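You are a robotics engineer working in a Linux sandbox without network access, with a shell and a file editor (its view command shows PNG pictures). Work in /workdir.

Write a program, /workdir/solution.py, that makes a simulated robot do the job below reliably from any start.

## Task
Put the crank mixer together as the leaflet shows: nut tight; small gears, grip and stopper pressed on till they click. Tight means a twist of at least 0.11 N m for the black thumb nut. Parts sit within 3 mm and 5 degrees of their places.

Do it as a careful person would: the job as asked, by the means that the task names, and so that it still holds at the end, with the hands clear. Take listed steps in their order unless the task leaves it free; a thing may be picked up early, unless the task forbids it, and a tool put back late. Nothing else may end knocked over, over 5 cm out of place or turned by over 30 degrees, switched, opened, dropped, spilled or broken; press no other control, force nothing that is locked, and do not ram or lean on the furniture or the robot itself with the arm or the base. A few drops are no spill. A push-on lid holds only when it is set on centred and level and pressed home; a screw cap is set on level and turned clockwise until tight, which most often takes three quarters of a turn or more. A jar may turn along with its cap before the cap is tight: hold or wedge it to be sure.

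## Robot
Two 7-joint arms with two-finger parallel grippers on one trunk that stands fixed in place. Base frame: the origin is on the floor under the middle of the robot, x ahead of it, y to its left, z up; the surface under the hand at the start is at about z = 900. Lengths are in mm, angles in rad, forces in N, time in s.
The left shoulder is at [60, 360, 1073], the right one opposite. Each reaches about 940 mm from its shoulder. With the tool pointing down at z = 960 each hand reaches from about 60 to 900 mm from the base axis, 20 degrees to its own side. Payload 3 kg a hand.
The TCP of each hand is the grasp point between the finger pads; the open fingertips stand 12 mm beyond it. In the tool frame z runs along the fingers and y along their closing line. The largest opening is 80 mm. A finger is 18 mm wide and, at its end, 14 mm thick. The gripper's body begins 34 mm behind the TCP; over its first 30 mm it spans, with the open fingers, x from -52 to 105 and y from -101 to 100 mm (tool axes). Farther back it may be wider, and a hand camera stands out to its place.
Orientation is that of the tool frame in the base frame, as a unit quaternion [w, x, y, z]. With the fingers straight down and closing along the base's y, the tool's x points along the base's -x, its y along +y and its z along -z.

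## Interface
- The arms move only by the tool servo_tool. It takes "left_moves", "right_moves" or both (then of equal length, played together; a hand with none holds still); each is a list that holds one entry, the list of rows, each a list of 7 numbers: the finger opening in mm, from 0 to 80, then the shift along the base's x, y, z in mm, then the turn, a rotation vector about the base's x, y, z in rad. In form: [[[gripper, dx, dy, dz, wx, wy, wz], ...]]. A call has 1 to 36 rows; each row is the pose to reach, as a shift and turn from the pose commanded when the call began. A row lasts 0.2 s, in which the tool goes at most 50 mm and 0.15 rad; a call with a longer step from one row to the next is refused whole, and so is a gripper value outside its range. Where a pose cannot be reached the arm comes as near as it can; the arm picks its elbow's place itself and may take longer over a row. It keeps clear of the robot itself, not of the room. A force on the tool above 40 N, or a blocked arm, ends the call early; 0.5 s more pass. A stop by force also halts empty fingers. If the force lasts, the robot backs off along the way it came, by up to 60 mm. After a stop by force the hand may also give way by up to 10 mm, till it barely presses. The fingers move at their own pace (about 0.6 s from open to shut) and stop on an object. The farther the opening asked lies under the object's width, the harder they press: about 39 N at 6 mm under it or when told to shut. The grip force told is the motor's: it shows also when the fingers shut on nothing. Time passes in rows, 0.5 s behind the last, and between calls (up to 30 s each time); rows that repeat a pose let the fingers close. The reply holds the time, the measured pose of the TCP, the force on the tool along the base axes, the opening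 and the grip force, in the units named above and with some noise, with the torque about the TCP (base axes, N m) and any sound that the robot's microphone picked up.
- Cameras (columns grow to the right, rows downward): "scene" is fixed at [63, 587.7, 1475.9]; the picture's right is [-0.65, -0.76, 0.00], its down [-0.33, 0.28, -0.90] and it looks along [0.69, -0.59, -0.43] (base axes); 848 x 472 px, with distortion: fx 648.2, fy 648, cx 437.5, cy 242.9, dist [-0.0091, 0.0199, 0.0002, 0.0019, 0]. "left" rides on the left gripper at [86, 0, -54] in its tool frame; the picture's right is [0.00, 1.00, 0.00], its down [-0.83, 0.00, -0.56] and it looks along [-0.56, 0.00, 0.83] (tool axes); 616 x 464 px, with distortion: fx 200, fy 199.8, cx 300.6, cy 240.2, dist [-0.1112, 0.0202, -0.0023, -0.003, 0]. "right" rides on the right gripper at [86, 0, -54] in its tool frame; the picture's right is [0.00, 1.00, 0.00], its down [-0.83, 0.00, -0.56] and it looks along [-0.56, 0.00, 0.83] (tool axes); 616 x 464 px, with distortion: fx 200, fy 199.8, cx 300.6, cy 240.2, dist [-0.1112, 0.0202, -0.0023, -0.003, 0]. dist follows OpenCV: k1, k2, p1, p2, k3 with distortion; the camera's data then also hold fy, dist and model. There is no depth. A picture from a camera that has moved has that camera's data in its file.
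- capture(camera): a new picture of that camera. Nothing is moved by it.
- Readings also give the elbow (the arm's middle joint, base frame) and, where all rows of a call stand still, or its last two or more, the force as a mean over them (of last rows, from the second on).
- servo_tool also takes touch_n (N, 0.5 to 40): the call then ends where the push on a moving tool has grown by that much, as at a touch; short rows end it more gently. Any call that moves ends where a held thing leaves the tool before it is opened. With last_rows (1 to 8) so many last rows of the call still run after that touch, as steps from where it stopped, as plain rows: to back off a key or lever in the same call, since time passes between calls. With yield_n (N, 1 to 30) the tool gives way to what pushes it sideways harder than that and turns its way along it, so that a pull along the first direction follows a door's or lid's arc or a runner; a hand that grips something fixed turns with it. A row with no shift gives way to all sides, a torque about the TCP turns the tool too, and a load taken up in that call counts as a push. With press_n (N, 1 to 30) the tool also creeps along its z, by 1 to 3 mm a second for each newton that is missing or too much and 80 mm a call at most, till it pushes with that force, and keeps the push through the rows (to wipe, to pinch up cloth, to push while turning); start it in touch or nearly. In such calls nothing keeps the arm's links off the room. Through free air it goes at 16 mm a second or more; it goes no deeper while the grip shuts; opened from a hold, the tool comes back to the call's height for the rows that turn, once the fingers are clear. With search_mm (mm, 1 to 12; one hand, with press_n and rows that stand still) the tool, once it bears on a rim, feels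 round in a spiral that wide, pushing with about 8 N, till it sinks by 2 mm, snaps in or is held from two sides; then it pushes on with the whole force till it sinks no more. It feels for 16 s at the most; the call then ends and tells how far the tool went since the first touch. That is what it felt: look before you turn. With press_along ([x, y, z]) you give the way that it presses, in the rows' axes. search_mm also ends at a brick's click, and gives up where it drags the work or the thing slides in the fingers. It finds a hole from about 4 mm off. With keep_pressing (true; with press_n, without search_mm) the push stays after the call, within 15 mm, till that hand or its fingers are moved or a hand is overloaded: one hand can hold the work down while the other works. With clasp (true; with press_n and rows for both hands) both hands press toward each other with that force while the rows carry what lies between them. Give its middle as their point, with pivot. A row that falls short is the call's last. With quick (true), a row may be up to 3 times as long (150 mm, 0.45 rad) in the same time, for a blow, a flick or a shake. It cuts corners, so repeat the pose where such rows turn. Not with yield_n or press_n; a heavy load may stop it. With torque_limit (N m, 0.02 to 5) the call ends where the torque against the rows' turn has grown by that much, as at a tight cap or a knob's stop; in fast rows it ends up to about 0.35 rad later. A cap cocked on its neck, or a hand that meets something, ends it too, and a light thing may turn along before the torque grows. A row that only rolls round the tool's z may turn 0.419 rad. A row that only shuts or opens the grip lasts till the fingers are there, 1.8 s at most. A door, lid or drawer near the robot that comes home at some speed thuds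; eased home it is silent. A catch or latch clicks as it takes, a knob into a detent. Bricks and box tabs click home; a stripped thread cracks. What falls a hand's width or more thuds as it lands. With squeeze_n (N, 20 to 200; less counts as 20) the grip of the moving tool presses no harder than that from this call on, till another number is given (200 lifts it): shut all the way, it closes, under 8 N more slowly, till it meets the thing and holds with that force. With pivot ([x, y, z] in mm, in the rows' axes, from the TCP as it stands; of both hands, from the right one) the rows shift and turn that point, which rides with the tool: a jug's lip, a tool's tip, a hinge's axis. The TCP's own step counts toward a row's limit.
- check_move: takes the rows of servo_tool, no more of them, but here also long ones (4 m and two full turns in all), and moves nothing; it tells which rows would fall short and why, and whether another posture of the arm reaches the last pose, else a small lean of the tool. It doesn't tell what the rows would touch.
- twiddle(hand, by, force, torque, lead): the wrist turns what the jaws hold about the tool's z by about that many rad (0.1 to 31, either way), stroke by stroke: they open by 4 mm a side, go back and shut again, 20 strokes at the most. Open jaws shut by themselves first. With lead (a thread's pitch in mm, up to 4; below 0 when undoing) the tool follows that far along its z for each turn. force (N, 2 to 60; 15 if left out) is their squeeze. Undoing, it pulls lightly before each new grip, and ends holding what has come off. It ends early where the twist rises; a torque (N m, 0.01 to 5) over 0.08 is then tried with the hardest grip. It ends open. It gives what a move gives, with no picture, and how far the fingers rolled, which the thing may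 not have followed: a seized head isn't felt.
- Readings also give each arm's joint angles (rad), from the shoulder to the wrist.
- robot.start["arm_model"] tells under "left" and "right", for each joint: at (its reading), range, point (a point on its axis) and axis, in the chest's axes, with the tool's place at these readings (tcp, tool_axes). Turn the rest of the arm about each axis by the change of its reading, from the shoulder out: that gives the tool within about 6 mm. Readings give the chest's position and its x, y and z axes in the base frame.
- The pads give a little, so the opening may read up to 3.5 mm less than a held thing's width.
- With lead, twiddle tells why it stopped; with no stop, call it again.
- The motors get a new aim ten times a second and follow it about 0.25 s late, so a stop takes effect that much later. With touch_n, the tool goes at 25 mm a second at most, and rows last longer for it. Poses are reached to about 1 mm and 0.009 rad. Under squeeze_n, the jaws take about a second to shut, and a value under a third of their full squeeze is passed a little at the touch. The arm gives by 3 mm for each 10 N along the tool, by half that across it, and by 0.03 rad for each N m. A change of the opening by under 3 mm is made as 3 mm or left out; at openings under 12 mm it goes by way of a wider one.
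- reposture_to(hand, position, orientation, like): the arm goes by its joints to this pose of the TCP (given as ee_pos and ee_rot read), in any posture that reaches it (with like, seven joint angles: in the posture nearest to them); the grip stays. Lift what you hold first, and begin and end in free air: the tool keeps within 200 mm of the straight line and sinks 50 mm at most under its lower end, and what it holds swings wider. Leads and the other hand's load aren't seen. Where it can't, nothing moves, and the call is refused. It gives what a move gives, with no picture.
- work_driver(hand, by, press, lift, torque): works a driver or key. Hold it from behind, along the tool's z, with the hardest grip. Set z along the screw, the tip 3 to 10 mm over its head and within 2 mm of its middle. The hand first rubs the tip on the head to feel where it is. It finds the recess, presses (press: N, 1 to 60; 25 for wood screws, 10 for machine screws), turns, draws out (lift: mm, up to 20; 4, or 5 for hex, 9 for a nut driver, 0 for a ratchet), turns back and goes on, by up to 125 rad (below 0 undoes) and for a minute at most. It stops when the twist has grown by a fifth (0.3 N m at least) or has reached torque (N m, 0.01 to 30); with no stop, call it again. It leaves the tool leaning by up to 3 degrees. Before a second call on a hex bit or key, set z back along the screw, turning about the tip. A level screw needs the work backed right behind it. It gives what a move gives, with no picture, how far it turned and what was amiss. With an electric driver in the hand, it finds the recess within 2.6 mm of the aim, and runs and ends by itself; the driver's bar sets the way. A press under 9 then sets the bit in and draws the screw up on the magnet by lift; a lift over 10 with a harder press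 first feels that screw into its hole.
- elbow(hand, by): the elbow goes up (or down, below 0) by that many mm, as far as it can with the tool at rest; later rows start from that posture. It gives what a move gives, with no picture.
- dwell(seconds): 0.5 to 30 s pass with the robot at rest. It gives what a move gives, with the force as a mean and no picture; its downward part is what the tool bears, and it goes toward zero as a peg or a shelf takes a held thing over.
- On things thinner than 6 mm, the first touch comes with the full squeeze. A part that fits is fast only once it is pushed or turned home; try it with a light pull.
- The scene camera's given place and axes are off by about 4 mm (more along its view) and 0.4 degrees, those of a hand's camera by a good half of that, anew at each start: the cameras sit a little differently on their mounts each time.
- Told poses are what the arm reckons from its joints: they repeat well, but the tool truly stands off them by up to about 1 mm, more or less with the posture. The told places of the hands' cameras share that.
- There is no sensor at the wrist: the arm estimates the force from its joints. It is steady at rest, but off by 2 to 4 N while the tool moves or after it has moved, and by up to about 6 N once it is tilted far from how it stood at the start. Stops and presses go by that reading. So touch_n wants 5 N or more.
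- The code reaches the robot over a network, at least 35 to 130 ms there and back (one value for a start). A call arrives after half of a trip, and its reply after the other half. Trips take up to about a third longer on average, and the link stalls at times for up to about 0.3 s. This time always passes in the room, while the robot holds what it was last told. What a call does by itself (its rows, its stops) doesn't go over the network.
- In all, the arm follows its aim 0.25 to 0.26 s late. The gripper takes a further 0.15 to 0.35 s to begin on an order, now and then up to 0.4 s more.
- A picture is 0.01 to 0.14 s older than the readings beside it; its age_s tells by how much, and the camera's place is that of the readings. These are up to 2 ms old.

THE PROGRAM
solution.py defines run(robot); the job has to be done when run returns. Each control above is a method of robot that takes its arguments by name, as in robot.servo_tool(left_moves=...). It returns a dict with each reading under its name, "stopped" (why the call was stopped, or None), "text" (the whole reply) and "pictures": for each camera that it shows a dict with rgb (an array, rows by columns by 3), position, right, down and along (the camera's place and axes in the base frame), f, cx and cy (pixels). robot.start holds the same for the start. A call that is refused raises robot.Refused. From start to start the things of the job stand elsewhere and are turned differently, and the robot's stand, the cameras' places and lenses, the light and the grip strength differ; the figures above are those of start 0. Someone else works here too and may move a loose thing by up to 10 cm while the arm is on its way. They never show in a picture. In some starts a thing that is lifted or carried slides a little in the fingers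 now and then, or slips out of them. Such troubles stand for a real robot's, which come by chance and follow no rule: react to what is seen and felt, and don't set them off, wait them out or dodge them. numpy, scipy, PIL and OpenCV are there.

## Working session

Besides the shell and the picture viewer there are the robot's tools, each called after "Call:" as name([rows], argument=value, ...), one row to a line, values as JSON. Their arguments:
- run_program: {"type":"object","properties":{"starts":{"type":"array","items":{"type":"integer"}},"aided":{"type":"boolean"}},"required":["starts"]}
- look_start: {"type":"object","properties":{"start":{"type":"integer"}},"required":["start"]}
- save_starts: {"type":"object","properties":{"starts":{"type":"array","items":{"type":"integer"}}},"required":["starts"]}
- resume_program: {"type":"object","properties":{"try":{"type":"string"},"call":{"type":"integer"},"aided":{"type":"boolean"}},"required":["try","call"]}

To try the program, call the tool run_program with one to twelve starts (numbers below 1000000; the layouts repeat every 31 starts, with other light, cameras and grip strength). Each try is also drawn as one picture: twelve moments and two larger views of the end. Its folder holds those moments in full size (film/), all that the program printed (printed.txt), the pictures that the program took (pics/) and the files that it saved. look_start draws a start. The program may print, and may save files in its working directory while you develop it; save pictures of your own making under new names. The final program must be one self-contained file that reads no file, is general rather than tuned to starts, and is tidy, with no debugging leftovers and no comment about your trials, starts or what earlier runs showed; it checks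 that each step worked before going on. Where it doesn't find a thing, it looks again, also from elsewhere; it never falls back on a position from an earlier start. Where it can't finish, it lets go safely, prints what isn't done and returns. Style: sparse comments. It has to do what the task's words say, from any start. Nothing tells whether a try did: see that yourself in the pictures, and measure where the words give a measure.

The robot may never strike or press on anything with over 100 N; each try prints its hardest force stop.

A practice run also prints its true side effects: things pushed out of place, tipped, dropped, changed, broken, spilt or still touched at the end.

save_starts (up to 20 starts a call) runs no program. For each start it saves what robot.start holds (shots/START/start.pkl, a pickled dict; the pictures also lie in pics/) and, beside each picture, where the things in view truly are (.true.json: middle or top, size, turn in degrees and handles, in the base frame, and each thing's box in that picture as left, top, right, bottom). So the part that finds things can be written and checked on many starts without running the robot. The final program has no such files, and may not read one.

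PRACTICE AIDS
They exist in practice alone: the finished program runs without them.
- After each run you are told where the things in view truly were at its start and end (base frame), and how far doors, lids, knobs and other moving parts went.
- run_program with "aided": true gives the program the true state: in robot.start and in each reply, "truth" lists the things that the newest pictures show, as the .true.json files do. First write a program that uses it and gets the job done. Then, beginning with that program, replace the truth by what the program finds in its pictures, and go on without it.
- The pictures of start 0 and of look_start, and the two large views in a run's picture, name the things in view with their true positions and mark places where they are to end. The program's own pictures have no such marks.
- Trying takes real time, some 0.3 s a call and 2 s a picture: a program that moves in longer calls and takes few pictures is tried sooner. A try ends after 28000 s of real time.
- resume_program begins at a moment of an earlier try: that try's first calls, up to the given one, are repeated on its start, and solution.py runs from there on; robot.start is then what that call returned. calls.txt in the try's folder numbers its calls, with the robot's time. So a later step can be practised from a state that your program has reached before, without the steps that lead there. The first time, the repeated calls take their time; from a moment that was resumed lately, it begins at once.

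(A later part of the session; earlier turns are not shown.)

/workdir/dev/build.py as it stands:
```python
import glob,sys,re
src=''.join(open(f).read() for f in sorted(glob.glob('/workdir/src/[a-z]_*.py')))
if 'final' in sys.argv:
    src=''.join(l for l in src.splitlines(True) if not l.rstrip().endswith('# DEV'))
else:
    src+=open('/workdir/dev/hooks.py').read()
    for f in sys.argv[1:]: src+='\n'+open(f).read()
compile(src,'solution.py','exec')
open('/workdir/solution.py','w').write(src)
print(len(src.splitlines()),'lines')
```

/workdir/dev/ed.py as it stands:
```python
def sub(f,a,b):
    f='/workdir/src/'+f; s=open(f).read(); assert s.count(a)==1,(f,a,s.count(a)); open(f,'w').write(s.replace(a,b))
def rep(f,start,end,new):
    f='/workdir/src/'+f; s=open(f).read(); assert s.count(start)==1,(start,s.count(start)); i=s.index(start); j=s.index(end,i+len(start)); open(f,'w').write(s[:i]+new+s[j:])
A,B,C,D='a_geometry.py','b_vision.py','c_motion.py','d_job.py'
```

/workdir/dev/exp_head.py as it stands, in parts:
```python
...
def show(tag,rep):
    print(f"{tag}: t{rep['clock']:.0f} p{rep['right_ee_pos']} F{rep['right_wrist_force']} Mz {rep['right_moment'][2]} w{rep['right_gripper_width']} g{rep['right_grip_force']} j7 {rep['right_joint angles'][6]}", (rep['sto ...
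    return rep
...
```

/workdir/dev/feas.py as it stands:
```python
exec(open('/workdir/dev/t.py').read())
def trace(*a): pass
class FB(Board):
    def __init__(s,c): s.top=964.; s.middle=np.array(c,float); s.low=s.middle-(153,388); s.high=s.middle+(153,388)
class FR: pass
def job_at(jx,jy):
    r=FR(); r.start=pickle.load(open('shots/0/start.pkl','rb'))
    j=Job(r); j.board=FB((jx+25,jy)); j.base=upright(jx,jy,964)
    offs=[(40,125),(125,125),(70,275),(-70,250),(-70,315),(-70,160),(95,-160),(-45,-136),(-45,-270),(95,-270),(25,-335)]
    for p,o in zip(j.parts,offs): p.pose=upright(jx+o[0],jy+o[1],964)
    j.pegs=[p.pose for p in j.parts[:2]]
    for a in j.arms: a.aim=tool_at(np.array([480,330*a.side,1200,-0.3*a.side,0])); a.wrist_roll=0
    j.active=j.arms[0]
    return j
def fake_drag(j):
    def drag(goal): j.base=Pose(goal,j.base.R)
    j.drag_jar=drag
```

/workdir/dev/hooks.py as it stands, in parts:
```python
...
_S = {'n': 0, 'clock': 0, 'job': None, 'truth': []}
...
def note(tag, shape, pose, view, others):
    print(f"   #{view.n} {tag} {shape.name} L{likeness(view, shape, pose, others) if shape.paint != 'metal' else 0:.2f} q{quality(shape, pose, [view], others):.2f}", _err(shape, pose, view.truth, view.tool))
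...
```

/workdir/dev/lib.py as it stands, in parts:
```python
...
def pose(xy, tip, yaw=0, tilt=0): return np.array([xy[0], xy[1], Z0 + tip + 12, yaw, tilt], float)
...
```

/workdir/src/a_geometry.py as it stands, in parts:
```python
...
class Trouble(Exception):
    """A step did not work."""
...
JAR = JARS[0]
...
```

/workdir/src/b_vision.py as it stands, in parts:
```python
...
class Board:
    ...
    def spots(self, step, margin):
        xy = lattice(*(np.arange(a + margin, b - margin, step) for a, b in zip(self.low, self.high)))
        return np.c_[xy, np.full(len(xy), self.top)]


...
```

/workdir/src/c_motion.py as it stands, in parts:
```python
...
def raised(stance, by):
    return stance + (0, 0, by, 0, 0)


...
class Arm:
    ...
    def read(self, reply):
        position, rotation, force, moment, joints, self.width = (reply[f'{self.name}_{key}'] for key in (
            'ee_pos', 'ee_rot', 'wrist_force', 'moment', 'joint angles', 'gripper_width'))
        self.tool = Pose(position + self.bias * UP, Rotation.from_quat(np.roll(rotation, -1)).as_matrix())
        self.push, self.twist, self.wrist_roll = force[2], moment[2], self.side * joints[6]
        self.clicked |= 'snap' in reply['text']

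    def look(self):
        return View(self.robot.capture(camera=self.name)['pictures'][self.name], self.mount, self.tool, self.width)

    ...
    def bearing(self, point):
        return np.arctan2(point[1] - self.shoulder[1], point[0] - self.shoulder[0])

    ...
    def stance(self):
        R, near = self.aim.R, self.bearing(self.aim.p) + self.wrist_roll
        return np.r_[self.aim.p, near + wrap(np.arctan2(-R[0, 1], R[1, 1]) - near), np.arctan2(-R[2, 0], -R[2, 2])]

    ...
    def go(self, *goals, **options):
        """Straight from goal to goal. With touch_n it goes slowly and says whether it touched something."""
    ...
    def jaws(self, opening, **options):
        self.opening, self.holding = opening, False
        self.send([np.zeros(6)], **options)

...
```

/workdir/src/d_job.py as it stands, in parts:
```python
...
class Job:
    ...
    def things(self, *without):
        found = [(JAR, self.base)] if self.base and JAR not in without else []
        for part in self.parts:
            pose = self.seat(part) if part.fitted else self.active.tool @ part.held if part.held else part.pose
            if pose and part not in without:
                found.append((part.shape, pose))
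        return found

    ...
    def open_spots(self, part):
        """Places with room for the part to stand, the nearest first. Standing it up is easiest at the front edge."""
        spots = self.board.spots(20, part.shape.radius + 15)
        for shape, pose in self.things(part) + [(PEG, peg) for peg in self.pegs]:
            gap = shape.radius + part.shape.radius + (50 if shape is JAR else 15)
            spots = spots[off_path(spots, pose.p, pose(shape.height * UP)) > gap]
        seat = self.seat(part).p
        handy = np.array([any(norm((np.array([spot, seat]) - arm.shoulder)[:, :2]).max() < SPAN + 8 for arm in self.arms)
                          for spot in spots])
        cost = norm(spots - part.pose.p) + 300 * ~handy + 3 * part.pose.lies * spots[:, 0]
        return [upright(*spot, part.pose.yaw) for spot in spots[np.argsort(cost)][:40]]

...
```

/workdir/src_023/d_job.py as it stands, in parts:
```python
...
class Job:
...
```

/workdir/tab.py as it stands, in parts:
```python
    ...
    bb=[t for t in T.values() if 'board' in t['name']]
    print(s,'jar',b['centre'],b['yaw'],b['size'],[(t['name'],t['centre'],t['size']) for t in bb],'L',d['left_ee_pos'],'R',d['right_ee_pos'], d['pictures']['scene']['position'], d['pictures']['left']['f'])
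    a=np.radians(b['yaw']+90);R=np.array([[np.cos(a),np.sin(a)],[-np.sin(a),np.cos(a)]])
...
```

```bash
cd /workdir && cat > /tmp/e5.py <<'E'
exec(open('/workdir/dev/ed.py').read())
sub(D,'spots = self.board.spots(20, part.shape.radius + 15)','spots = self.board.spots(14, part.shape.radius + 12)')
sub(D,'(50 if shape is JAR else 15)','(30 if shape is JAR else 9)')
sub(D,'[np.argsort(cost)][:40]','[np.argsort(cost)][:90]')
E
python3 /tmp/e5.py; timeout 550 python3 /tmp/f1.py 0 32 | cut -c1-200
```

```text
(710, -10) 1 [719. 155.] 149 True 0s [659. -21.] l[734.1 145.6  -3.7   0. ] ->[696.5 159.   -1.6   0. ] l[696.5 159.   -1.6  -0.7] ->[596.2 198.1  -0.    0.9]
(710, -60) 1 [767.  45.] -168 True 1s [655. -75.] l[783.9  48.5   0.2   0.2] ->[684.1  54.1  -2.4   0.2] l[684.1  54.1   0.8  -0.7] ->[602.6  65.7  -0.8   0.9]
(660, -60) 1 [729.  12.] -72 True 1s [ 605. -111.] l[723.9  28.2  -1.3   0. ] ->[634.1  54.1   0.8   0. ] l[634.1  54.1   0.8  -0.7] ->[552.6  51.7  -0.8   0.9]
(660, 90) 1 [815. 274.] 61 True 1s [649.  83.] l[806.9 258.3  -2.1  -0.2] ->[646.5 259.    1.6  -0.2] l[646.5 259.   -1.6  -0.7] ->[546.2 298.1   0.    0.9]
(660, 90) 1 [761. 269.] 44 True 1s [649.  83.] l[748.1 256.6   0.8   0. ] ->[646.5 259.   -1.6   0. ] l[646.5 259.   -1.6  -0.7] ->[546.2 298.1   0.    0.9]
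(710, 40) 1 [778. 133.] -161 True 1s [655.  21.] l[794.7 139.1  -2.8  -0.3] ->[684.1 154.1   0.8  -0.3] l[684.1 154.1   0.8  -0.7] ->[602.6 151.7  -0.8   0.9]
(710, -60) 1 [760.  25.] -49 False 0s [655. -75.]
(710, -60) 1 [786.  84.] 140 False 1s [659. -43.]
(710, 40) 1 [801. 169.] 22 True 1s [655.  33.] l[785.1 162.   -2.8   0. ] ->[696.5 209.    1.6   0. ] l[696.5 209.   -1.6  -0.7] ->[596.2 248.1  -0.    0.9]
(710, -10) 1 [810.  64.] -99 False 1s [659. -17.] l[812.3  81.5   1.4  -0.7] ->[729.  166.5  -3.1  -0.7]
(710, -10) 1 [801. 171.] 46 True 0s [687.  -1.] l[788.4 158.2   0.8   0. ] ->[696.5 184.   -1.6   0. ] l[696.5 184.   -1.6  -0.7] ->[596.2 198.1   0.    0.9]
(710, -10) 1 [872. 138.] 4 True 0s [687.  -1.] l[854.1 137.3   0.1   0.3] ->[696.5 184.   -1.6   0.3] l[696.5 184.   -1.6  -0.7] ->[596.2 198.1   0.    0.9]
(660, -60) 1 [644.  61.] -157 False 0s [ 605. -107.] l[660.2  67.3   0.4   0. ] ->[646.5  74.   -1.6   0. ]
(660, 40) 1 [747. 181.] 133 True 1s [641.  29.] l[758.9 168.   -0.8   0. ] ->[646.5 209.    1.6   0. ] l[646.5 209.   -1.6  -0.7] ->[546.2 248.1  -0.    0.9]
(660, 40) 1 [739. 127.] -66 True 1s [605.  13.] l[731.7 143.4  -1.1   0. ] ->[646.5 209.   -1.6   0. ] l[646.5 209.   -1.6  -0.7] ->[546.2 248.1   0.    0.9]
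(710, -60) 1 [770.  40.] 167 True 1s [655. -75.] l[787.4  36.2  -0.2   0.2] ->[684.1  54.1  -2.4   0.2] l[684.1  54.1   0.8  -0.7] ->[602.6  65.7  -0.8   0.9]
(660, 90) 1 [736. 209.] -43 True 1s [605.  79.] l[722.7 220.6  -0.7   0. ] ->[646.5 259.   -1.6   0. ] l[646.5 259.   -1.6  -0.7] ->[546.2 298.1   0.    0.9]
(710, -60) 1 [859. 128.] 75 False 0s [667. -35.]
(710, -60) 1 [770.   3.] -99 True 0s [655. -75.] l[772.4  20.   -1.7   0.3] ->[696.5 109.   -1.6   0.3] l[696.5 109.   -1.6  -0.7] ->[596.2 148.1   0.    0.9]
(710, -10) 1 [774.  83.] -153 True 1s [655. -33.] l[789.9  90.8  -2.7  -0.3] ->[684.1 104.1   0.8  -0.3] l[684.1 104.1   0.8  -0.7] ->[602.6 101.7  -0.8   0.9]
(660, 40) 1 [764. 196.] 25 True 1s [653.  33.] l[748.  188.2   0.4   0. ] ->[646.5 209.   -1.6   0. ] l[646.5 209.   -1.6  -0.7] ->[546.2 248.1   0.    0.9]
(710, -60) 1 [842. 125.] 71 False 0s [667. -35.]
(660, 40) 1 [631. 128.] -153 True 1s [669. -39.] l[646.5 136.    0.5   0. ] ->[579.  141.5  -3.1   0. ] l[579.  141.5   0.   -0.7] ->[546.2 136.1   0.    0.9]
(660, 40) 1 [803. 237.] 71 True 1s [660.  40.] l[797.  220.2  -1.9   0. ] ->[646.5 234.    1.6   0. ] l[646.5 234.   -1.6  -0.7] ->[546.2 248.1  -0.    0.9]
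(660, 40) 1 [733. 120.] -38 True 1s [605. -11.] l[719.4 130.6  -0.7  -0.2] ->[609.1 129.1   0.8  -0.2] l[609.1 129.1   0.8  -0.7] ->[552.6 123.7  -0.8   0.9]
(660, 40) 1 [825. 136.] -12 True 0s [660.  40.] l[808.1 139.6  -0.2   0.2] ->[646.5 234.   -1.6   0.2] l[646.5 234.   -1.6  -0.7] ->[546.2 248.1   0.    0.9]
(710, -60) 1 [807. 103.] 28 False 1s [667. -35.] l[792.   94.4  -2.7  -0.2] ->[809.1 104.1  -2.4  -0.2]
(710, -10) 1 [861. 177.] 76 False 0s [687.  -1.]
(660, 40) 1 [639. 154.] -153 True 0s [677. -19.] l[654.5 161.9   0.5   0. ] ->[634.1 154.1  -2.4   0. ] l[634.1 154.1   0.8  -0.7] ->[552.6 151.7  -0.8   0.9]
(710, -60) 1 [814.   1.] -80 False 0s [655. -71.]
(710, -10) 1 [802. 152.] 49 True 0s [687.  -1.] l[790.9 138.4   0.9   0. ] ->[696.5 184.   -1.6   0. ] l[696.5 184.   -1.6  -0.7] ->[596.2 198.1  -0.    0.9]
(660, 40) 1 [819. 198.] 78 False 0s [660.  40.]
{1: np.float64(0.6875)}
```

```bash
cd /workdir && cat > dev/x_slip.py <<'E'
_bring = Job.bring_over
_S['most'] = 10
def bring_over(self, arm, part):
    if 'rng' not in _S:
        _S['rng'] = np.random.default_rng(int(abs(self.robot.start['left_ee_pos'][0] * 10 + self.robot.start['right_ee_pos'][1] * 100)))
        _S['todo'] = {int(_S['rng'].integers(2)), 9, 10}
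    i, rng = self.parts.index(part), _S['rng']
    if i in _S['todo']:
        _S['todo'].discard(i)
        s = raised(arm.stance, 70)
        g = s + np.r_[rng.normal(0, 8, 2), 0, 0, 0]
        if i > 1:
            g[3] = arm.bearing(g) + rng.uniform(-1.2, 1.2); g[4] += 0.7
        else:
            g[4] += rng.uniform(-0.15, 0.15)
        arm.go(s, g)
        arm.jaws(60); self.robot.dwell(seconds=1)
        raise Trouble('it slipped out of the fingers (dev)')
    return _bring(self, arm, part)
Job.bring_over = bring_over
_put = Job.put_down
def put_down(self, arm, part, stance):
    trace(f'put down at {stance.round(2)}', arm)
    _put(self, arm, part, stance)
    v = arm.look(); note('put', part.shape, part.pose, v, self.things(part))
Job.put_down = put_down
_pick = Job.pick
def pick(self, arm, part, stance):
    if part.pose.lies: trace(f'pick lying {stance.round(2)}', arm)
    _pick(self, arm, part, stance)
    if part.pose.lies: trace(f'picked, fit {part.reference[2]:.2f}', arm, arm.tool.p[2] - stance[2])
Job.pick = pick
E
python3 dev/build.py dev/x_slip.py
```

```text
1677 lines
```

Call:
run_program(starts=[1,3,5,12], aided=true)

```text
start 1: the program ran to its end; ended at 1229 s after 588 calls; force stops 0; side effects: none; picture: runs/025_start1/film.png
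truly, at the start (base frame, mm): mixer jar middle [660.0, 40.0, 1010.0], turned -90.0 degrees; wire beater middle [785.0, 165.0, 1013.0], turned -90.0 degrees; wire beater middle [700.0, 165.0, 1013.0], turned -90.0 degrees; geared lid middle [730.0, 315.0, 991.0], turned -90.0 degrees; large yellow gear middle [590.0, 200.0, 979.0], turned -90.0 degrees; gear cover middle [755.0, -120.0, 973.0], turned -90.0 degrees; white crank middle [615.0, -119.0, 976.0], turned -90.0 degrees; small red gear middle [590.0, 355.0, 970.0], turned -90.0 degrees; small red gear middle [590.0, 290.0, 970.0], turned -90.0 degrees; black thumb nut middle [615.0, -230.0, 972.0], turned -90.0 degrees; red crank grip middle [755.0, -230.0, 980.0], turned -90.0 degrees; teal stopper middle [685.0, -295.0, 974.0], turned -90.0 degrees; pastry board middle [685.0, 40.0, 942.0], turned -90.0 degrees
truly, at the end (base frame, mm): mixer jar middle [646.0, 37.0, 1010.0], turned -89.0 degrees; wire beater middle [646.0, 64.0, 1023.0], turned -93.0 degrees; wire beater middle [648.0, 10.0, 1023.0], turned -89.0 degrees; geared lid middle [647.0, 37.0, 1076.0], turned -85.0 degrees; gear cover middle [647.0, 37.0, 1070.0], turned -86.0 degrees; white crank middle [649.0, 14.0, 1091.0], turned -86.0 degrees; black thumb nut middle [647.0, 37.0, 1100.0], turned -85.0 degrees; red crank grip middle [651.0, -15.0, 1103.0], turned -5.0 degrees; teal stopper middle [599.0, 33.0, 1070.0], turned 141.0 degrees; kitchen scale tare button middle [664.0, 465.0, 919.0], slid to -0.0 (shut 0.0, open 2.0); pastry board middle [685.0, 40.0, 942.0], turned -90.0 degrees; kitchen scale middle [750.0, 520.0, 909.0], turned -90.0 degrees
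truly, parts that move: kitchen scale tare button slides from 0 (shut) to 2 (open) mm: -0 at the start, -0 to -0 on the way, -0 at the end; dial turns from 0 (shut) to 355 (open) degrees: 0 at the start, 0 to 0 on the way, 0 at the end
beater: it slipped out of the fingers (dev)
grip: it slipped out of the fingers (dev)
stopper: it slipped out of the fingers (dev)
stopper: it does not go onto its seat
stopper: it does not go onto its seat
stopper: it does not go onto its seat
stopper: it did not click
stopper: it did not click
stopper: it did not click
stopper: it did not click
Stopped: gave up on the stopper. Not fitted: stopper

start 3: the program ran to its end; ended at 1047 s after 567 calls; force stops 0; side effects: none; picture: runs/025_start3/film.png
truly, at the start (base frame, mm): mixer jar middle [660.0, 90.0, 1010.0], turned -90.0 degrees; wire beater middle [785.0, 215.0, 1013.0], turned -90.0 degrees; wire beater middle [700.0, 215.0, 1013.0], turned -90.0 degrees; geared lid middle [730.0, 365.0, 991.0], turned -90.0 degrees; large yellow gear middle [590.0, 250.0, 979.0], turned -90.0 degrees; gear cover middle [755.0, -70.0, 973.0], turned -90.0 degrees; white crank middle [615.0, -69.0, 976.0], turned -90.0 degrees; small red gear middle [590.0, 405.0, 970.0], turned -90.0 degrees; small red gear middle [590.0, 340.0, 970.0], turned -90.0 degrees; black thumb nut middle [615.0, -180.0, 972.0], turned -90.0 degrees; red crank grip middle [755.0, -180.0, 980.0], turned -90.0 degrees; teal stopper middle [685.0, -245.0, 974.0], turned -90.0 degrees; pastry board middle [685.0, 90.0, 942.0], turned -90.0 degrees
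truly, at the end (base frame, mm): mixer jar middle [617.0, 80.0, 1010.0], turned -92.0 degrees; wire beater middle [617.0, 108.0, 1023.0], turned -89.0 degrees; wire beater middle [616.0, 54.0, 1023.0], turned -92.0 degrees; geared lid middle [617.0, 81.0, 1076.0], turned -89.0 degrees; gear cover middle [616.0, 82.0, 1070.0], turned -89.0 degrees; white crank middle [616.0, 58.0, 1091.0], turned -90.0 degrees; black thumb nut middle [617.0, 81.0, 1100.0], turned -89.0 degrees; red crank grip middle [616.0, 30.0, 1103.0], turned -76.0 degrees; teal stopper middle [572.0, 81.0, 1071.0], turned 40.0 degrees; pastry board middle [685.0, 90.0, 942.0], turned -90.0 degrees
truly, parts that move: kitchen scale tare button slides from 0 (shut) to 2 (open) mm: -0 at the start, -0 to -0 on the way, -0 at the end; dial turns from 0 (shut) to 355 (open) degrees: 0 at the start, 0 to 0 on the way, 0 at the end
beater: it slipped out of the fingers (dev)
grip: it slipped out of the fingers (dev)
stopper: it slipped out of the fingers (dev)
stopper: it does not go onto its seat
stopper: it did not click
stopper: it did not click
stopper: it did not click
stopper: it did not click
stopper: it did not click
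stopper: it did not click
Stopped: gave up on the stopper. Not fitted: stopper

start 5: the program ran to its end; ended at 659 s after 379 calls; force stops 0; side effects: none; picture: runs/025_start5/film.png
truly, at the start (base frame, mm): mixer jar middle [660.0, -10.0, 1010.0], turned -90.0 degrees; wire beater middle [785.0, 115.0, 1013.0], turned -90.0 degrees; wire beater middle [700.0, 115.0, 1013.0], turned -90.0 degrees; geared lid middle [730.0, 265.0, 991.0], turned -90.0 degrees; large yellow gear middle [590.0, 150.0, 979.0], turned -90.0 degrees; gear cover middle [755.0, -170.0, 973.0], turned -90.0 degrees; white crank middle [615.0, -169.0, 976.0], turned -90.0 degrees; small red gear middle [590.0, 305.0, 970.0], turned -90.0 degrees; small red gear middle [590.0, 240.0, 970.0], turned -90.0 degrees; black thumb nut middle [615.0, -280.0, 972.0], turned -90.0 degrees; red crank grip middle [755.0, -280.0, 980.0], turned -90.0 degrees; teal stopper middle [685.0, -345.0, 974.0], turned -90.0 degrees; pastry board middle [685.0, -10.0, 942.0], turned -90.0 degrees
truly, at the end (base frame, mm): mixer jar middle [661.0, -11.0, 1010.0], turned -102.0 degrees; wire beater middle [666.0, 15.0, 1023.0], turned -103.0 degrees; wire beater middle [655.0, -38.0, 1023.0], turned -104.0 degrees; geared lid middle [660.0, -11.0, 1076.0], turned -102.0 degrees; gear cover middle [659.0, -11.0, 1070.0], turned -102.0 degrees; white crank middle [654.0, -36.0, 1091.0], turned -103.0 degrees; black thumb nut middle [660.0, -11.0, 1100.0], turned -102.0 degrees; red crank grip middle [559.0, -290.0, 980.0], turned -30.0 degrees; teal stopper middle [685.0, -345.0, 974.0], turned -90.0 degrees; kitchen scale tare button middle [664.0, 415.0, 919.0], slid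 to -0.0 (shut 0.0, open 2.0); kitchen scale middle [750.0, 470.0, 909.0], turned -90.0 degrees; silicone spatula middle [590.0, 670.0, 906.0], turned -90.0 degrees
truly, parts that move: kitchen scale tare button slides from 0 (shut) to 2 (open) mm: -0 at the start, -0 to -0 on the way, -0 at the end; dial turns from 0 (shut) to 355 (open) degrees: 0 at the start, 0 to 0 on the way, 0 at the end
beater: it slipped out of the fingers (dev)
grip: it slipped out of the fingers (dev)
grip: it has been moved
grip: it has been moved
grip: it has been moved
grip: it has been moved
grip: it has been moved
grip: it has been moved
grip: it has been moved
Stopped: gave up on the grip. Not fitted: grip, stopper

start 12: the program ran to its end; ended at 1101 s after 269 calls; force stops 0; side effects: none; picture: runs/025_start12/film.png
truly, at the start (base frame, mm): mixer jar middle [710.0, -10.0, 1010.0], turned -90.0 degrees; wire beater middle [835.0, 115.0, 1013.0], turned -90.0 degrees; wire beater middle [750.0, 115.0, 1013.0], turned -90.0 degrees; geared lid middle [780.0, 265.0, 991.0], turned -90.0 degrees; large yellow gear middle [640.0, 150.0, 979.0], turned -90.0 degrees; gear cover middle [805.0, -170.0, 973.0], turned -90.0 degrees; white crank middle [665.0, -169.0, 976.0], turned -90.0 degrees; small red gear middle [640.0, 305.0, 970.0], turned -90.0 degrees; small red gear middle [640.0, 240.0, 970.0], turned -90.0 degrees; black thumb nut middle [665.0, -280.0, 972.0], turned -90.0 degrees; red crank grip middle [805.0, -280.0, 980.0], turned -90.0 degrees; teal stopper middle [735.0, -345.0, 974.0], turned -90.0 degrees
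truly, at the end (base frame, mm): mixer jar middle [694.0, 8.0, 1010.0], turned -90.0 degrees; wire beater middle [1032.0, 351.0, 917.0], turned 74.0 degrees; wire beater middle [694.0, -19.0, 1022.0], turned -90.0 degrees; geared lid middle [780.0, 265.0, 991.0], turned -90.0 degrees; large yellow gear middle [640.0, 150.0, 979.0], turned -90.0 degrees; gear cover middle [805.0, -170.0, 973.0], turned -90.0 degrees; white crank middle [665.0, -169.0, 976.0], turned -90.0 degrees; small red gear middle [640.0, 305.0, 970.0], turned -90.0 degrees; small red gear middle [640.0, 240.0, 970.0], turned -90.0 degrees; black thumb nut middle [665.0, -280.0, 972.0], turned -90.0 degrees; red crank grip middle [805.0, -280.0, 980.0], turned -90.0 degrees; teal stopper middle [735.0, -345.0, 974.0], turned -90.0 degrees; kitchen scale tare button middle [714.0, 415.0, 919.0], slid to -0.0 (shut 0.0, open 2.0)
truly, parts that move: kitchen scale tare button slides from 0 (shut) to 2 (open) mm: -0 at the start, -0 to -0 on the way, -0 at the end; dial turns from 0 (shut) to 355 (open) degrees: 0 at the start, 0 to 0 on the way, -0 at the end
beater: it slipped out of the fingers (dev)
beater: not found: beater
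beater: not found: beater
beater: not found: beater
beater: not found: beater
beater: not found: beater
beater: not found: beater
beater: not found: beater
Stopped: gave up on the beater. Not fitted: beater, lid, small gear, small gear, large gear, cover, crank, nut, grip, stopper
```

```bash
cd /workdir && for r in 1; do echo == $r; awk '/stopper: it slipped/{f=1} f' runs/025_start$r/log.txt | cut -c1-170 | head -42; done; echo == 5;  awk '/grip: it slipped/{f=1} f' runs/025_start5/log.txt | cut -c1-170 | head -24; echo == 3; awk '/stopper: it slipped/{f=1} f' runs/025_start3/log.txt | cut -c1-170 | head -24
```

```text
== 1
stopper: it slipped out of the fingers (dev)
stock top 964.0 bias -0.3 missing [] cpu 25: beater err [-2.4  0.2  0. ] yaw 0.1; grip err [-1.9  1.2 -1. ]; stopper err [-2.7  1.3  0.5] tilt 180
 odd {('teal stopper', (670.0, -319.0, 974.0), 180)}
 t682 right plan stopper [ 667.33 -317.73  988.21    3.14   -0.15]
   #94 check jar L0.70 q0.56 err [ 0.6 -1.5  0. ] yaw -0.9
   #94 part stopper L0.77 q0.55 err [-1.4 -1.1  0.5] tilt 180
   #95 part stopper L0.82 q0.54 err [-2.6 -0.3  0.5] tilt 180
   #97 hold q0.33 steady q0.31  err [-3.3  0.5  0.3] tilt 180
   #97 track lid L0.94 q0.70 err [ 0.2  0.2 -0. ] yaw 0.9
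   #98 hold q0.33 steady q0.26  err [-2.3 -0.7  0.1] tilt 180
   #98 track lid L0.93 q0.67 err [ 0.6 -0.2 -0. ] yaw 1.1
   aim off [-0.2  0. ] stance [ 614.88   40.74 1092.1     3.14   -0.15]
 t734 right lower dz 6.0 F-0.1 w19.5
 t736 right lower dz 5.9 F0.2 w19.5
   t753.1 ! the right tool went since the first touch: [-1.3, -0.9, -2.1]
 t754 right lower dz 3.8 F0.9 w19.5
   #99 hold q0.33 steady q0.24  err [-0.3 -0.3 -3.3] tilt 179
   #99 track lid L0.93 q0.69 err [ 0.7  0.2 -0. ] yaw -0.3
   #100 hold q0.33 steady q0.18 loose q0.33 [-3.1  0.  -2.3] pitch -16.9 SLID err [-1.9 -0.2 -1.5] tilt 179
   #100 track lid L0.93 q0.62 err [ 0.7  0.2 -0. ] yaw -0.6
   aim off [ 0.7 -0.1] stance [ 608.63   41.3  1090.38    3.13   -0.44]
 t763 right lower dz 6.9 F-0.4 w19.5
 t765 right lower dz 6.4 F0.0 w19.5
   t782.1 ! the right tool went since the first touch: [3.5, -3.5, -1.4]
 t784 right lower dz 4.6 F-0.8 w19.5
stopper: it does not go onto its seat
 t784 right put down at [ 663.43 -325.67  986.34    3.14   -0.44]
   #101 hold q0.33 steady q0.24  err [-1.1 -0.3 -3.2] tilt 179
 t797 right lower dz -1.6 F0.7 w19.5
   #102 put stopper L0.79 q0.54 err [-4.3  0.   0.5] tilt 180
stock top 964.0 bias -0.3 missing [] cpu 24: grip err [-2.4 -0.1 -1. ]; stopper err [-2.4  1.5  0.5] tilt 180
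 odd {('teal stopper', (666.0, -325.0, 974.0), 180)}
 t819 right plan stopper [ 663.63 -323.49  988.21    3.14   -0.15]
   #107 check jar L0.75 q0.57 err [-1.  -1.2  0. ] yaw -0.8
   #107 part stopper L0.77 q0.55 err [-1.9  0.   0.5] tilt 180
   #108 part stopper L0.84 q0.56 err [-3.4 -0.2  0.5] tilt 180
   #110 hold q0.32 steady q0.30  err [-3.8  0.1  0. ] tilt 180
   #110 track lid L0.93 q0.69 err [-0.2  0.9 -0. ] yaw -0.4
   #111 hold q0.32 steady q0.25  err [-2.7 -0.6 -0.5] tilt 180
   #111 track lid L0.93 q0.60 err [ 0.7  0.4 -0. ] yaw -0.4
   aim off [-0.2  0. ] stance [ 610.45   41.51 1092.24    3.14   -0.15]
 t870 right lower dz 5.8 F-0.3 w19.5
== 5
grip: it slipped out of the fingers (dev)
stock top 964.3 bias -0.3 missing [] cpu 25: grip err [-0.4 -0.7  0.3] tilt 180
 odd {('red crank grip', (749.0, -308.0, 980.0), 180)}
 t532 right plan grip [ 748.55 -308.75  993.3     0.52    0.  ]
   #71 check jar L0.66 q0.53 err [-0.4 -1.1  0.3] yaw -0.9
   #71 part grip L0.67 q0.42 err [-2.5 -0.1  0.3] tilt 180
   #72 part grip L0.65 q0.51 err [ 4.7 -0.1 -4.7] tilt 180 LIES -145 (-101.0)
grip: it has been moved
 t563 right pick lying [ 746.56 -310.36  978.3     0.62    0.  ]
   #73 check jar L0.72 q0.55 err [ 0.  -1.5  0.3] yaw -0.9
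   #73 part grip L0.59 q0.51 err [ 5.4 -0.2 -4.7] tilt 180 LIES -144 (-101.0)
   #74 part grip L0.60 q0.45 err [ 4.2  0.3 -4.7] tilt 180 LIES -137 (-101.0)
 t570 right picked, fit 0.41 dz -0.4 F0.3 w20.7
 t570 right put down at [ 563.   -290.    978.3     3.14    0.  ]
   #76 hold q0.41 steady q0.33  err [ 5.3  0.7 -4.2] tilt 179 LIES 0 (36.0)
 t580 right lower dz -0.4 F0.5 w20.7
   #77 put grip L0.56 q0.45 err [ 4.5  0.9 -4.7] tilt 180 LIES 0 (36.0)
   #78 part grip L0.62 q0.46 err [ 4.7  0.5 -4.7] tilt 180 LIES -5 (36.0)
 t582 right pick lying [ 563.28 -290.13  981.26   -0.08   -0.72]
   #79 part grip L0.89 q0.54 err [-1.7 -0.4  0.3] tilt 180
grip: it has been moved
 t591 right plan grip [ 558.22 -289.28  993.3     0.52    0.  ]
   #80 part grip L0.68 q0.47 err [ 5.  -0.3 -4.7] tilt 180 LIES -145 (36.0)
grip: it has been moved
== 3
stopper: it slipped out of the fingers (dev)
stock top 964.0 bias -0.4 missing [] cpu 21: beater err [ 0.4 -0.1  0. ] yaw -4.0; stopper err [-1.3  2.1  0.5] tilt 180
 odd {('teal stopper', (672.0, -225.0, 974.0), 180)}
 t781 right plan stopper [ 670.75 -222.94  988.21    3.14   -0.15]
   #113 check jar L0.81 q0.50 err [-0.3  2.9  0. ] yaw -0.0
   #113 part stopper L0.77 q0.59 err [-2.3  0.1  0.5] tilt 180
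   #114 part stopper L0.85 q0.55 err [-3.9 -0.2  0.5] tilt 180
   #116 hold q0.31 steady q0.34  err [-3.7 -0.   0.1] tilt 180
   #116 track lid L0.92 q0.71 err [-0.6  0.8 -0. ] yaw 0.2
   #117 hold q0.31 steady q0.30  err [-3.1  0.1 -1. ] tilt 180
   #117 track lid L0.94 q0.65 err [-0.  1. -0.] yaw 0.5
   aim off [0.3 0.3] stance [ 579.13   80.73 1092.05    3.14   -0.15]
 t827 right lower dz 5.9 F1.6 w19.2
 t828 right lower dz 5.9 F1.3 w19.2
   t845.6 ! the right tool went since the first touch: [0.9, 1.4, -1.7]
 t847 right lower dz 4.2 F2.4 w19.4
   #118 hold q0.31 steady q0.26  err [-3.  -0.1 -2.3] tilt 179
   #118 track lid L0.91 q0.69 err [-0.6  0.2 -0. ] yaw 0.5
   #119 hold q0.31 steady q0.21 loose q0.37 [ 0.4 -0.  -3.6] pitch -8.4 SLID err [-5.   0.2  1.5] tilt 179
   #119 track lid L0.92 q0.61 err [-0.1  0.2 -0. ] yaw 0.4
   aim off [-0.5  0.7] stance [ 572.78   80.75 1088.29    3.15   -0.3 ]
 t855 right lower dz 9.5 F0.2 w19.4
 t856 right lower dz 8.6 F-1.0 w19.4
   t873.6 ! the right tool went since the first touch: [2.3, -0.7, -1.1]
```

```bash
cd /workdir && for r in 1 3 5; do echo == $r; awk '/beater: it slipped/{f=1} /plan lid/{f=0} f' runs/025_start$r/log.txt | grep -v "check jar\|track jar" | cut -c1-200 | head -32; done; echo == 12; grep -v "check jar" runs/025_start12/log.txt | cut -c1-200 | head -22
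```

```text
== 1
beater: it slipped out of the fingers (dev)
stock top 964.0 bias -0.3 missing [] cpu 28: 
 t122 left plan beater [ 795.73  146.53 1043.71   -1.57    0.15]
   #17 part beater L0.00 q0.37 err [-0.4 -0.1 -0. ] yaw -0.2
   #18 part beater L0.00 q0.37 err [-0.9 -0.  -0. ] yaw -0.1
   #20 hold q0.41 steady q0.38  err [-0.8  0.2  0.3] yaw 0.2
   #21 hold q0.41 steady q0.37  err [-1.5 -0.5 -0. ] yaw 0.2
   aim off [ 0.1 -0.1] stance [ 659.83   67.98 1087.31   -1.61    0.15]
 t176 left lower dz -0.2 F2.7 w10.9
   #22 fitted 0.30 beater L0.00 q0.30 err [-1.1  0.1 -0. ] yaw -0.4
== 3
beater: it slipped out of the fingers (dev)
stock top 964.0 bias -0.4 missing ['beater'] cpu 34: lid err [-2.1 -0.8 -0. ] yaw 0.1
 odd {('wire beater', (783.0, 115.0, 981.0), 92)}
stock top 964.0 bias -0.4 missing [] cpu 60: beater err [1.  1.1 0.4] yaw -1.4 tilt 92 LIES -142 (129.0)
 odd {('wire beater', (783.0, 115.0, 981.0), 92)}
 t227 left pick lying [ 797.86  126.73 1003.23   -2.49   -0.5 ]
   #25 part beater L0.00 q0.29 err [ 0.1 -0.8  0.4] yaw -1.2 tilt 92 LIES -142 (129.0)
   #26 part beater L0.00 q0.30 err [-0.1 -0.8  0.4] yaw -1.3 tilt 92 LIES -142 (129.0)
 t243 left picked, fit 0.30 dz -0.0 F1.2 w34.6
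 t243 left put down at [ 659.79  265.   1003.23   -1.57   -0.5 ]
   #28 hold q0.30 steady q0.31  err [ 0.   0.2 -0.7] yaw 0.5 tilt 92 LIES -88 (-179.0)
 t252 left lower dz -1.0 F1.4 w34.6
   #29 put beater L0.00 q0.27 err [-0.2  0.3  0.4] yaw 0.5 tilt 92 LIES -88 (-179.0)
   #30 part beater L0.00 q0.27 err [0.  0.6 0.4] yaw 1.0 tilt 92 LIES -88 (-179.0)
 t254 left pick lying [ 659.95  264.46 1003.34   -1.54   -0.72]
   #31 part beater L0.00 q0.30 err [-0.6  0.3  0.4] yaw -0.2 tilt 92 LIES -89 (-179.0)
   #32 part beater L0.00 q0.27 err [-0.5 -0.6  0.4] yaw -2.6 tilt 92 LIES -92 (-179.0)
 t264 left picked, fit 0.27 dz 0.5 F0.7 w34.8
 t264 left put down at [534.48 289.35 996.     0.04   0.85]
   #34 hold q0.27 steady q0.31  err [-0.7 -1.4  1.3] yaw 0.1 tilt 3
 t276 left lower dz -0.2 F0.5 w34.6
   #35 put beater L0.00 q0.27 err [1.9 0.4 0. ] yaw 0.2
 t278 left plan beater [ 557.93  290.49 1042.5    -1.57    0.  ]
   #36 part beater L0.00 q0.24 err [-1.8  0.5  0. ] yaw -0.1
   #37 part beater L0.00 q0.29 err [-1.   0.1  0. ] yaw -0.3
   #39 hold q0.30 steady q0.30  err [-1.  -0.4  0.3] yaw -0.4
   #40 hold q0.30 steady q0.25  err [-0.2 -0.6  0.6] yaw -0.1
   aim off [0.5 0.1] stance [ 622.45  109.1  1085.62   -1.58    0.  ]
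 t301 left lower dz 1.7 F0.6 w10.5
   #41 fitted 0.15 beater L0.00 q0.15 err [-0.4 -0.6  0. ] yaw -0.4
== 5
beater: it slipped out of the fingers (dev)
stock top 964.3 bias -0.3 missing [] cpu 31: beater err [ 0.8 -0.6  0.3] yaw 7.8
 t122 left plan beater [ 771.84  142.39 1042.8    -1.57    0.  ]
   #17 part beater L0.00 q0.33 err [-1.1  0.4  0.3] yaw -0.6
   #18 part beater L0.00 q0.34 err [-0.7 -0.   0.3] yaw -0.7
   #20 hold q0.38 steady q0.37  err [-1.   0.   0.3] yaw 0.1
   #21 hold q0.38 steady q0.36  err [-0.8  0.4  0.2] yaw -0.1
   aim off [-0.3 -0.7] stance [ 659.78   17.36 1085.32   -1.55    0.  ]
 t179 left lower dz -0.2 F2.0 w10.8
   #22 fitted 0.30 beater L0.00 q0.30 err [-0.  -0.2  0.3] yaw -0.3
== 12
 t12 left felt 964.3
 t26 right felt 963.5
stock top 964.3 bias 0.8 missing [] cpu 25: beater err [-0.7  0.7  0.3] yaw 3.3
   #4 track jar L0.18 q0.06 err [-45.7  -0.6   0.3] yaw -17.8
   #4 track again jar L0.85 q0.35 err [-0.3  1.5  0.3] yaw -0.8
   #5 track jar L0.81 q0.42 err [0.9 0.7 0.3] yaw -0.0
   #6 track jar L0.65 q0.41 err [0.5 0.1 0.3] yaw 0.5
 t85 left plan beater [ 749.13  116.13 1042.8    -1.57    0.  ]
   #7 part beater L0.00 q0.28 err [-1.2  0.2  0.3] yaw 0.2
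   #8 part beater L0.00 q0.28 err [-1.2  0.2  0.3] yaw 0.1
   #10 hold q0.31 steady q0.39  err [-1.4  0.1  0.5] yaw -0.3
   #10 track jar L0.91 q0.40 err [-1.2  1.1  0.3] yaw -0.1
   #11 hold q0.31 steady q0.35  err [-1.2 -0.   0.1] yaw -0.1
   #11 track jar L0.89 q0.44 err [-0.6  0.7  0.3] yaw 0.0
   aim off [0.  0.3] stance [ 694.77  -17.94 1085.62   -1.58    0.  ]
 t108 left lower dz -0.2 F2.7 w10.8
   #12 track jar L0.88 q0.36 err [-0.8  0.5  0.3] yaw -0.3
   #12 fitted 0.34 beater L0.00 q0.34 err [-1.2  0.4  0.3] yaw -0.0
 t110 left plan beater [ 834.33  115.7  1045.65   -2.36   -0.5 ]
   #13 part beater L0.00 q0.15 err [-1.5 -0.3  0.3] yaw 1.2
   #14 part beater L0.00 q0.18 err [-1.4 -0.5  0.3] yaw 0.9
   t124.0 ! heard: thud
```

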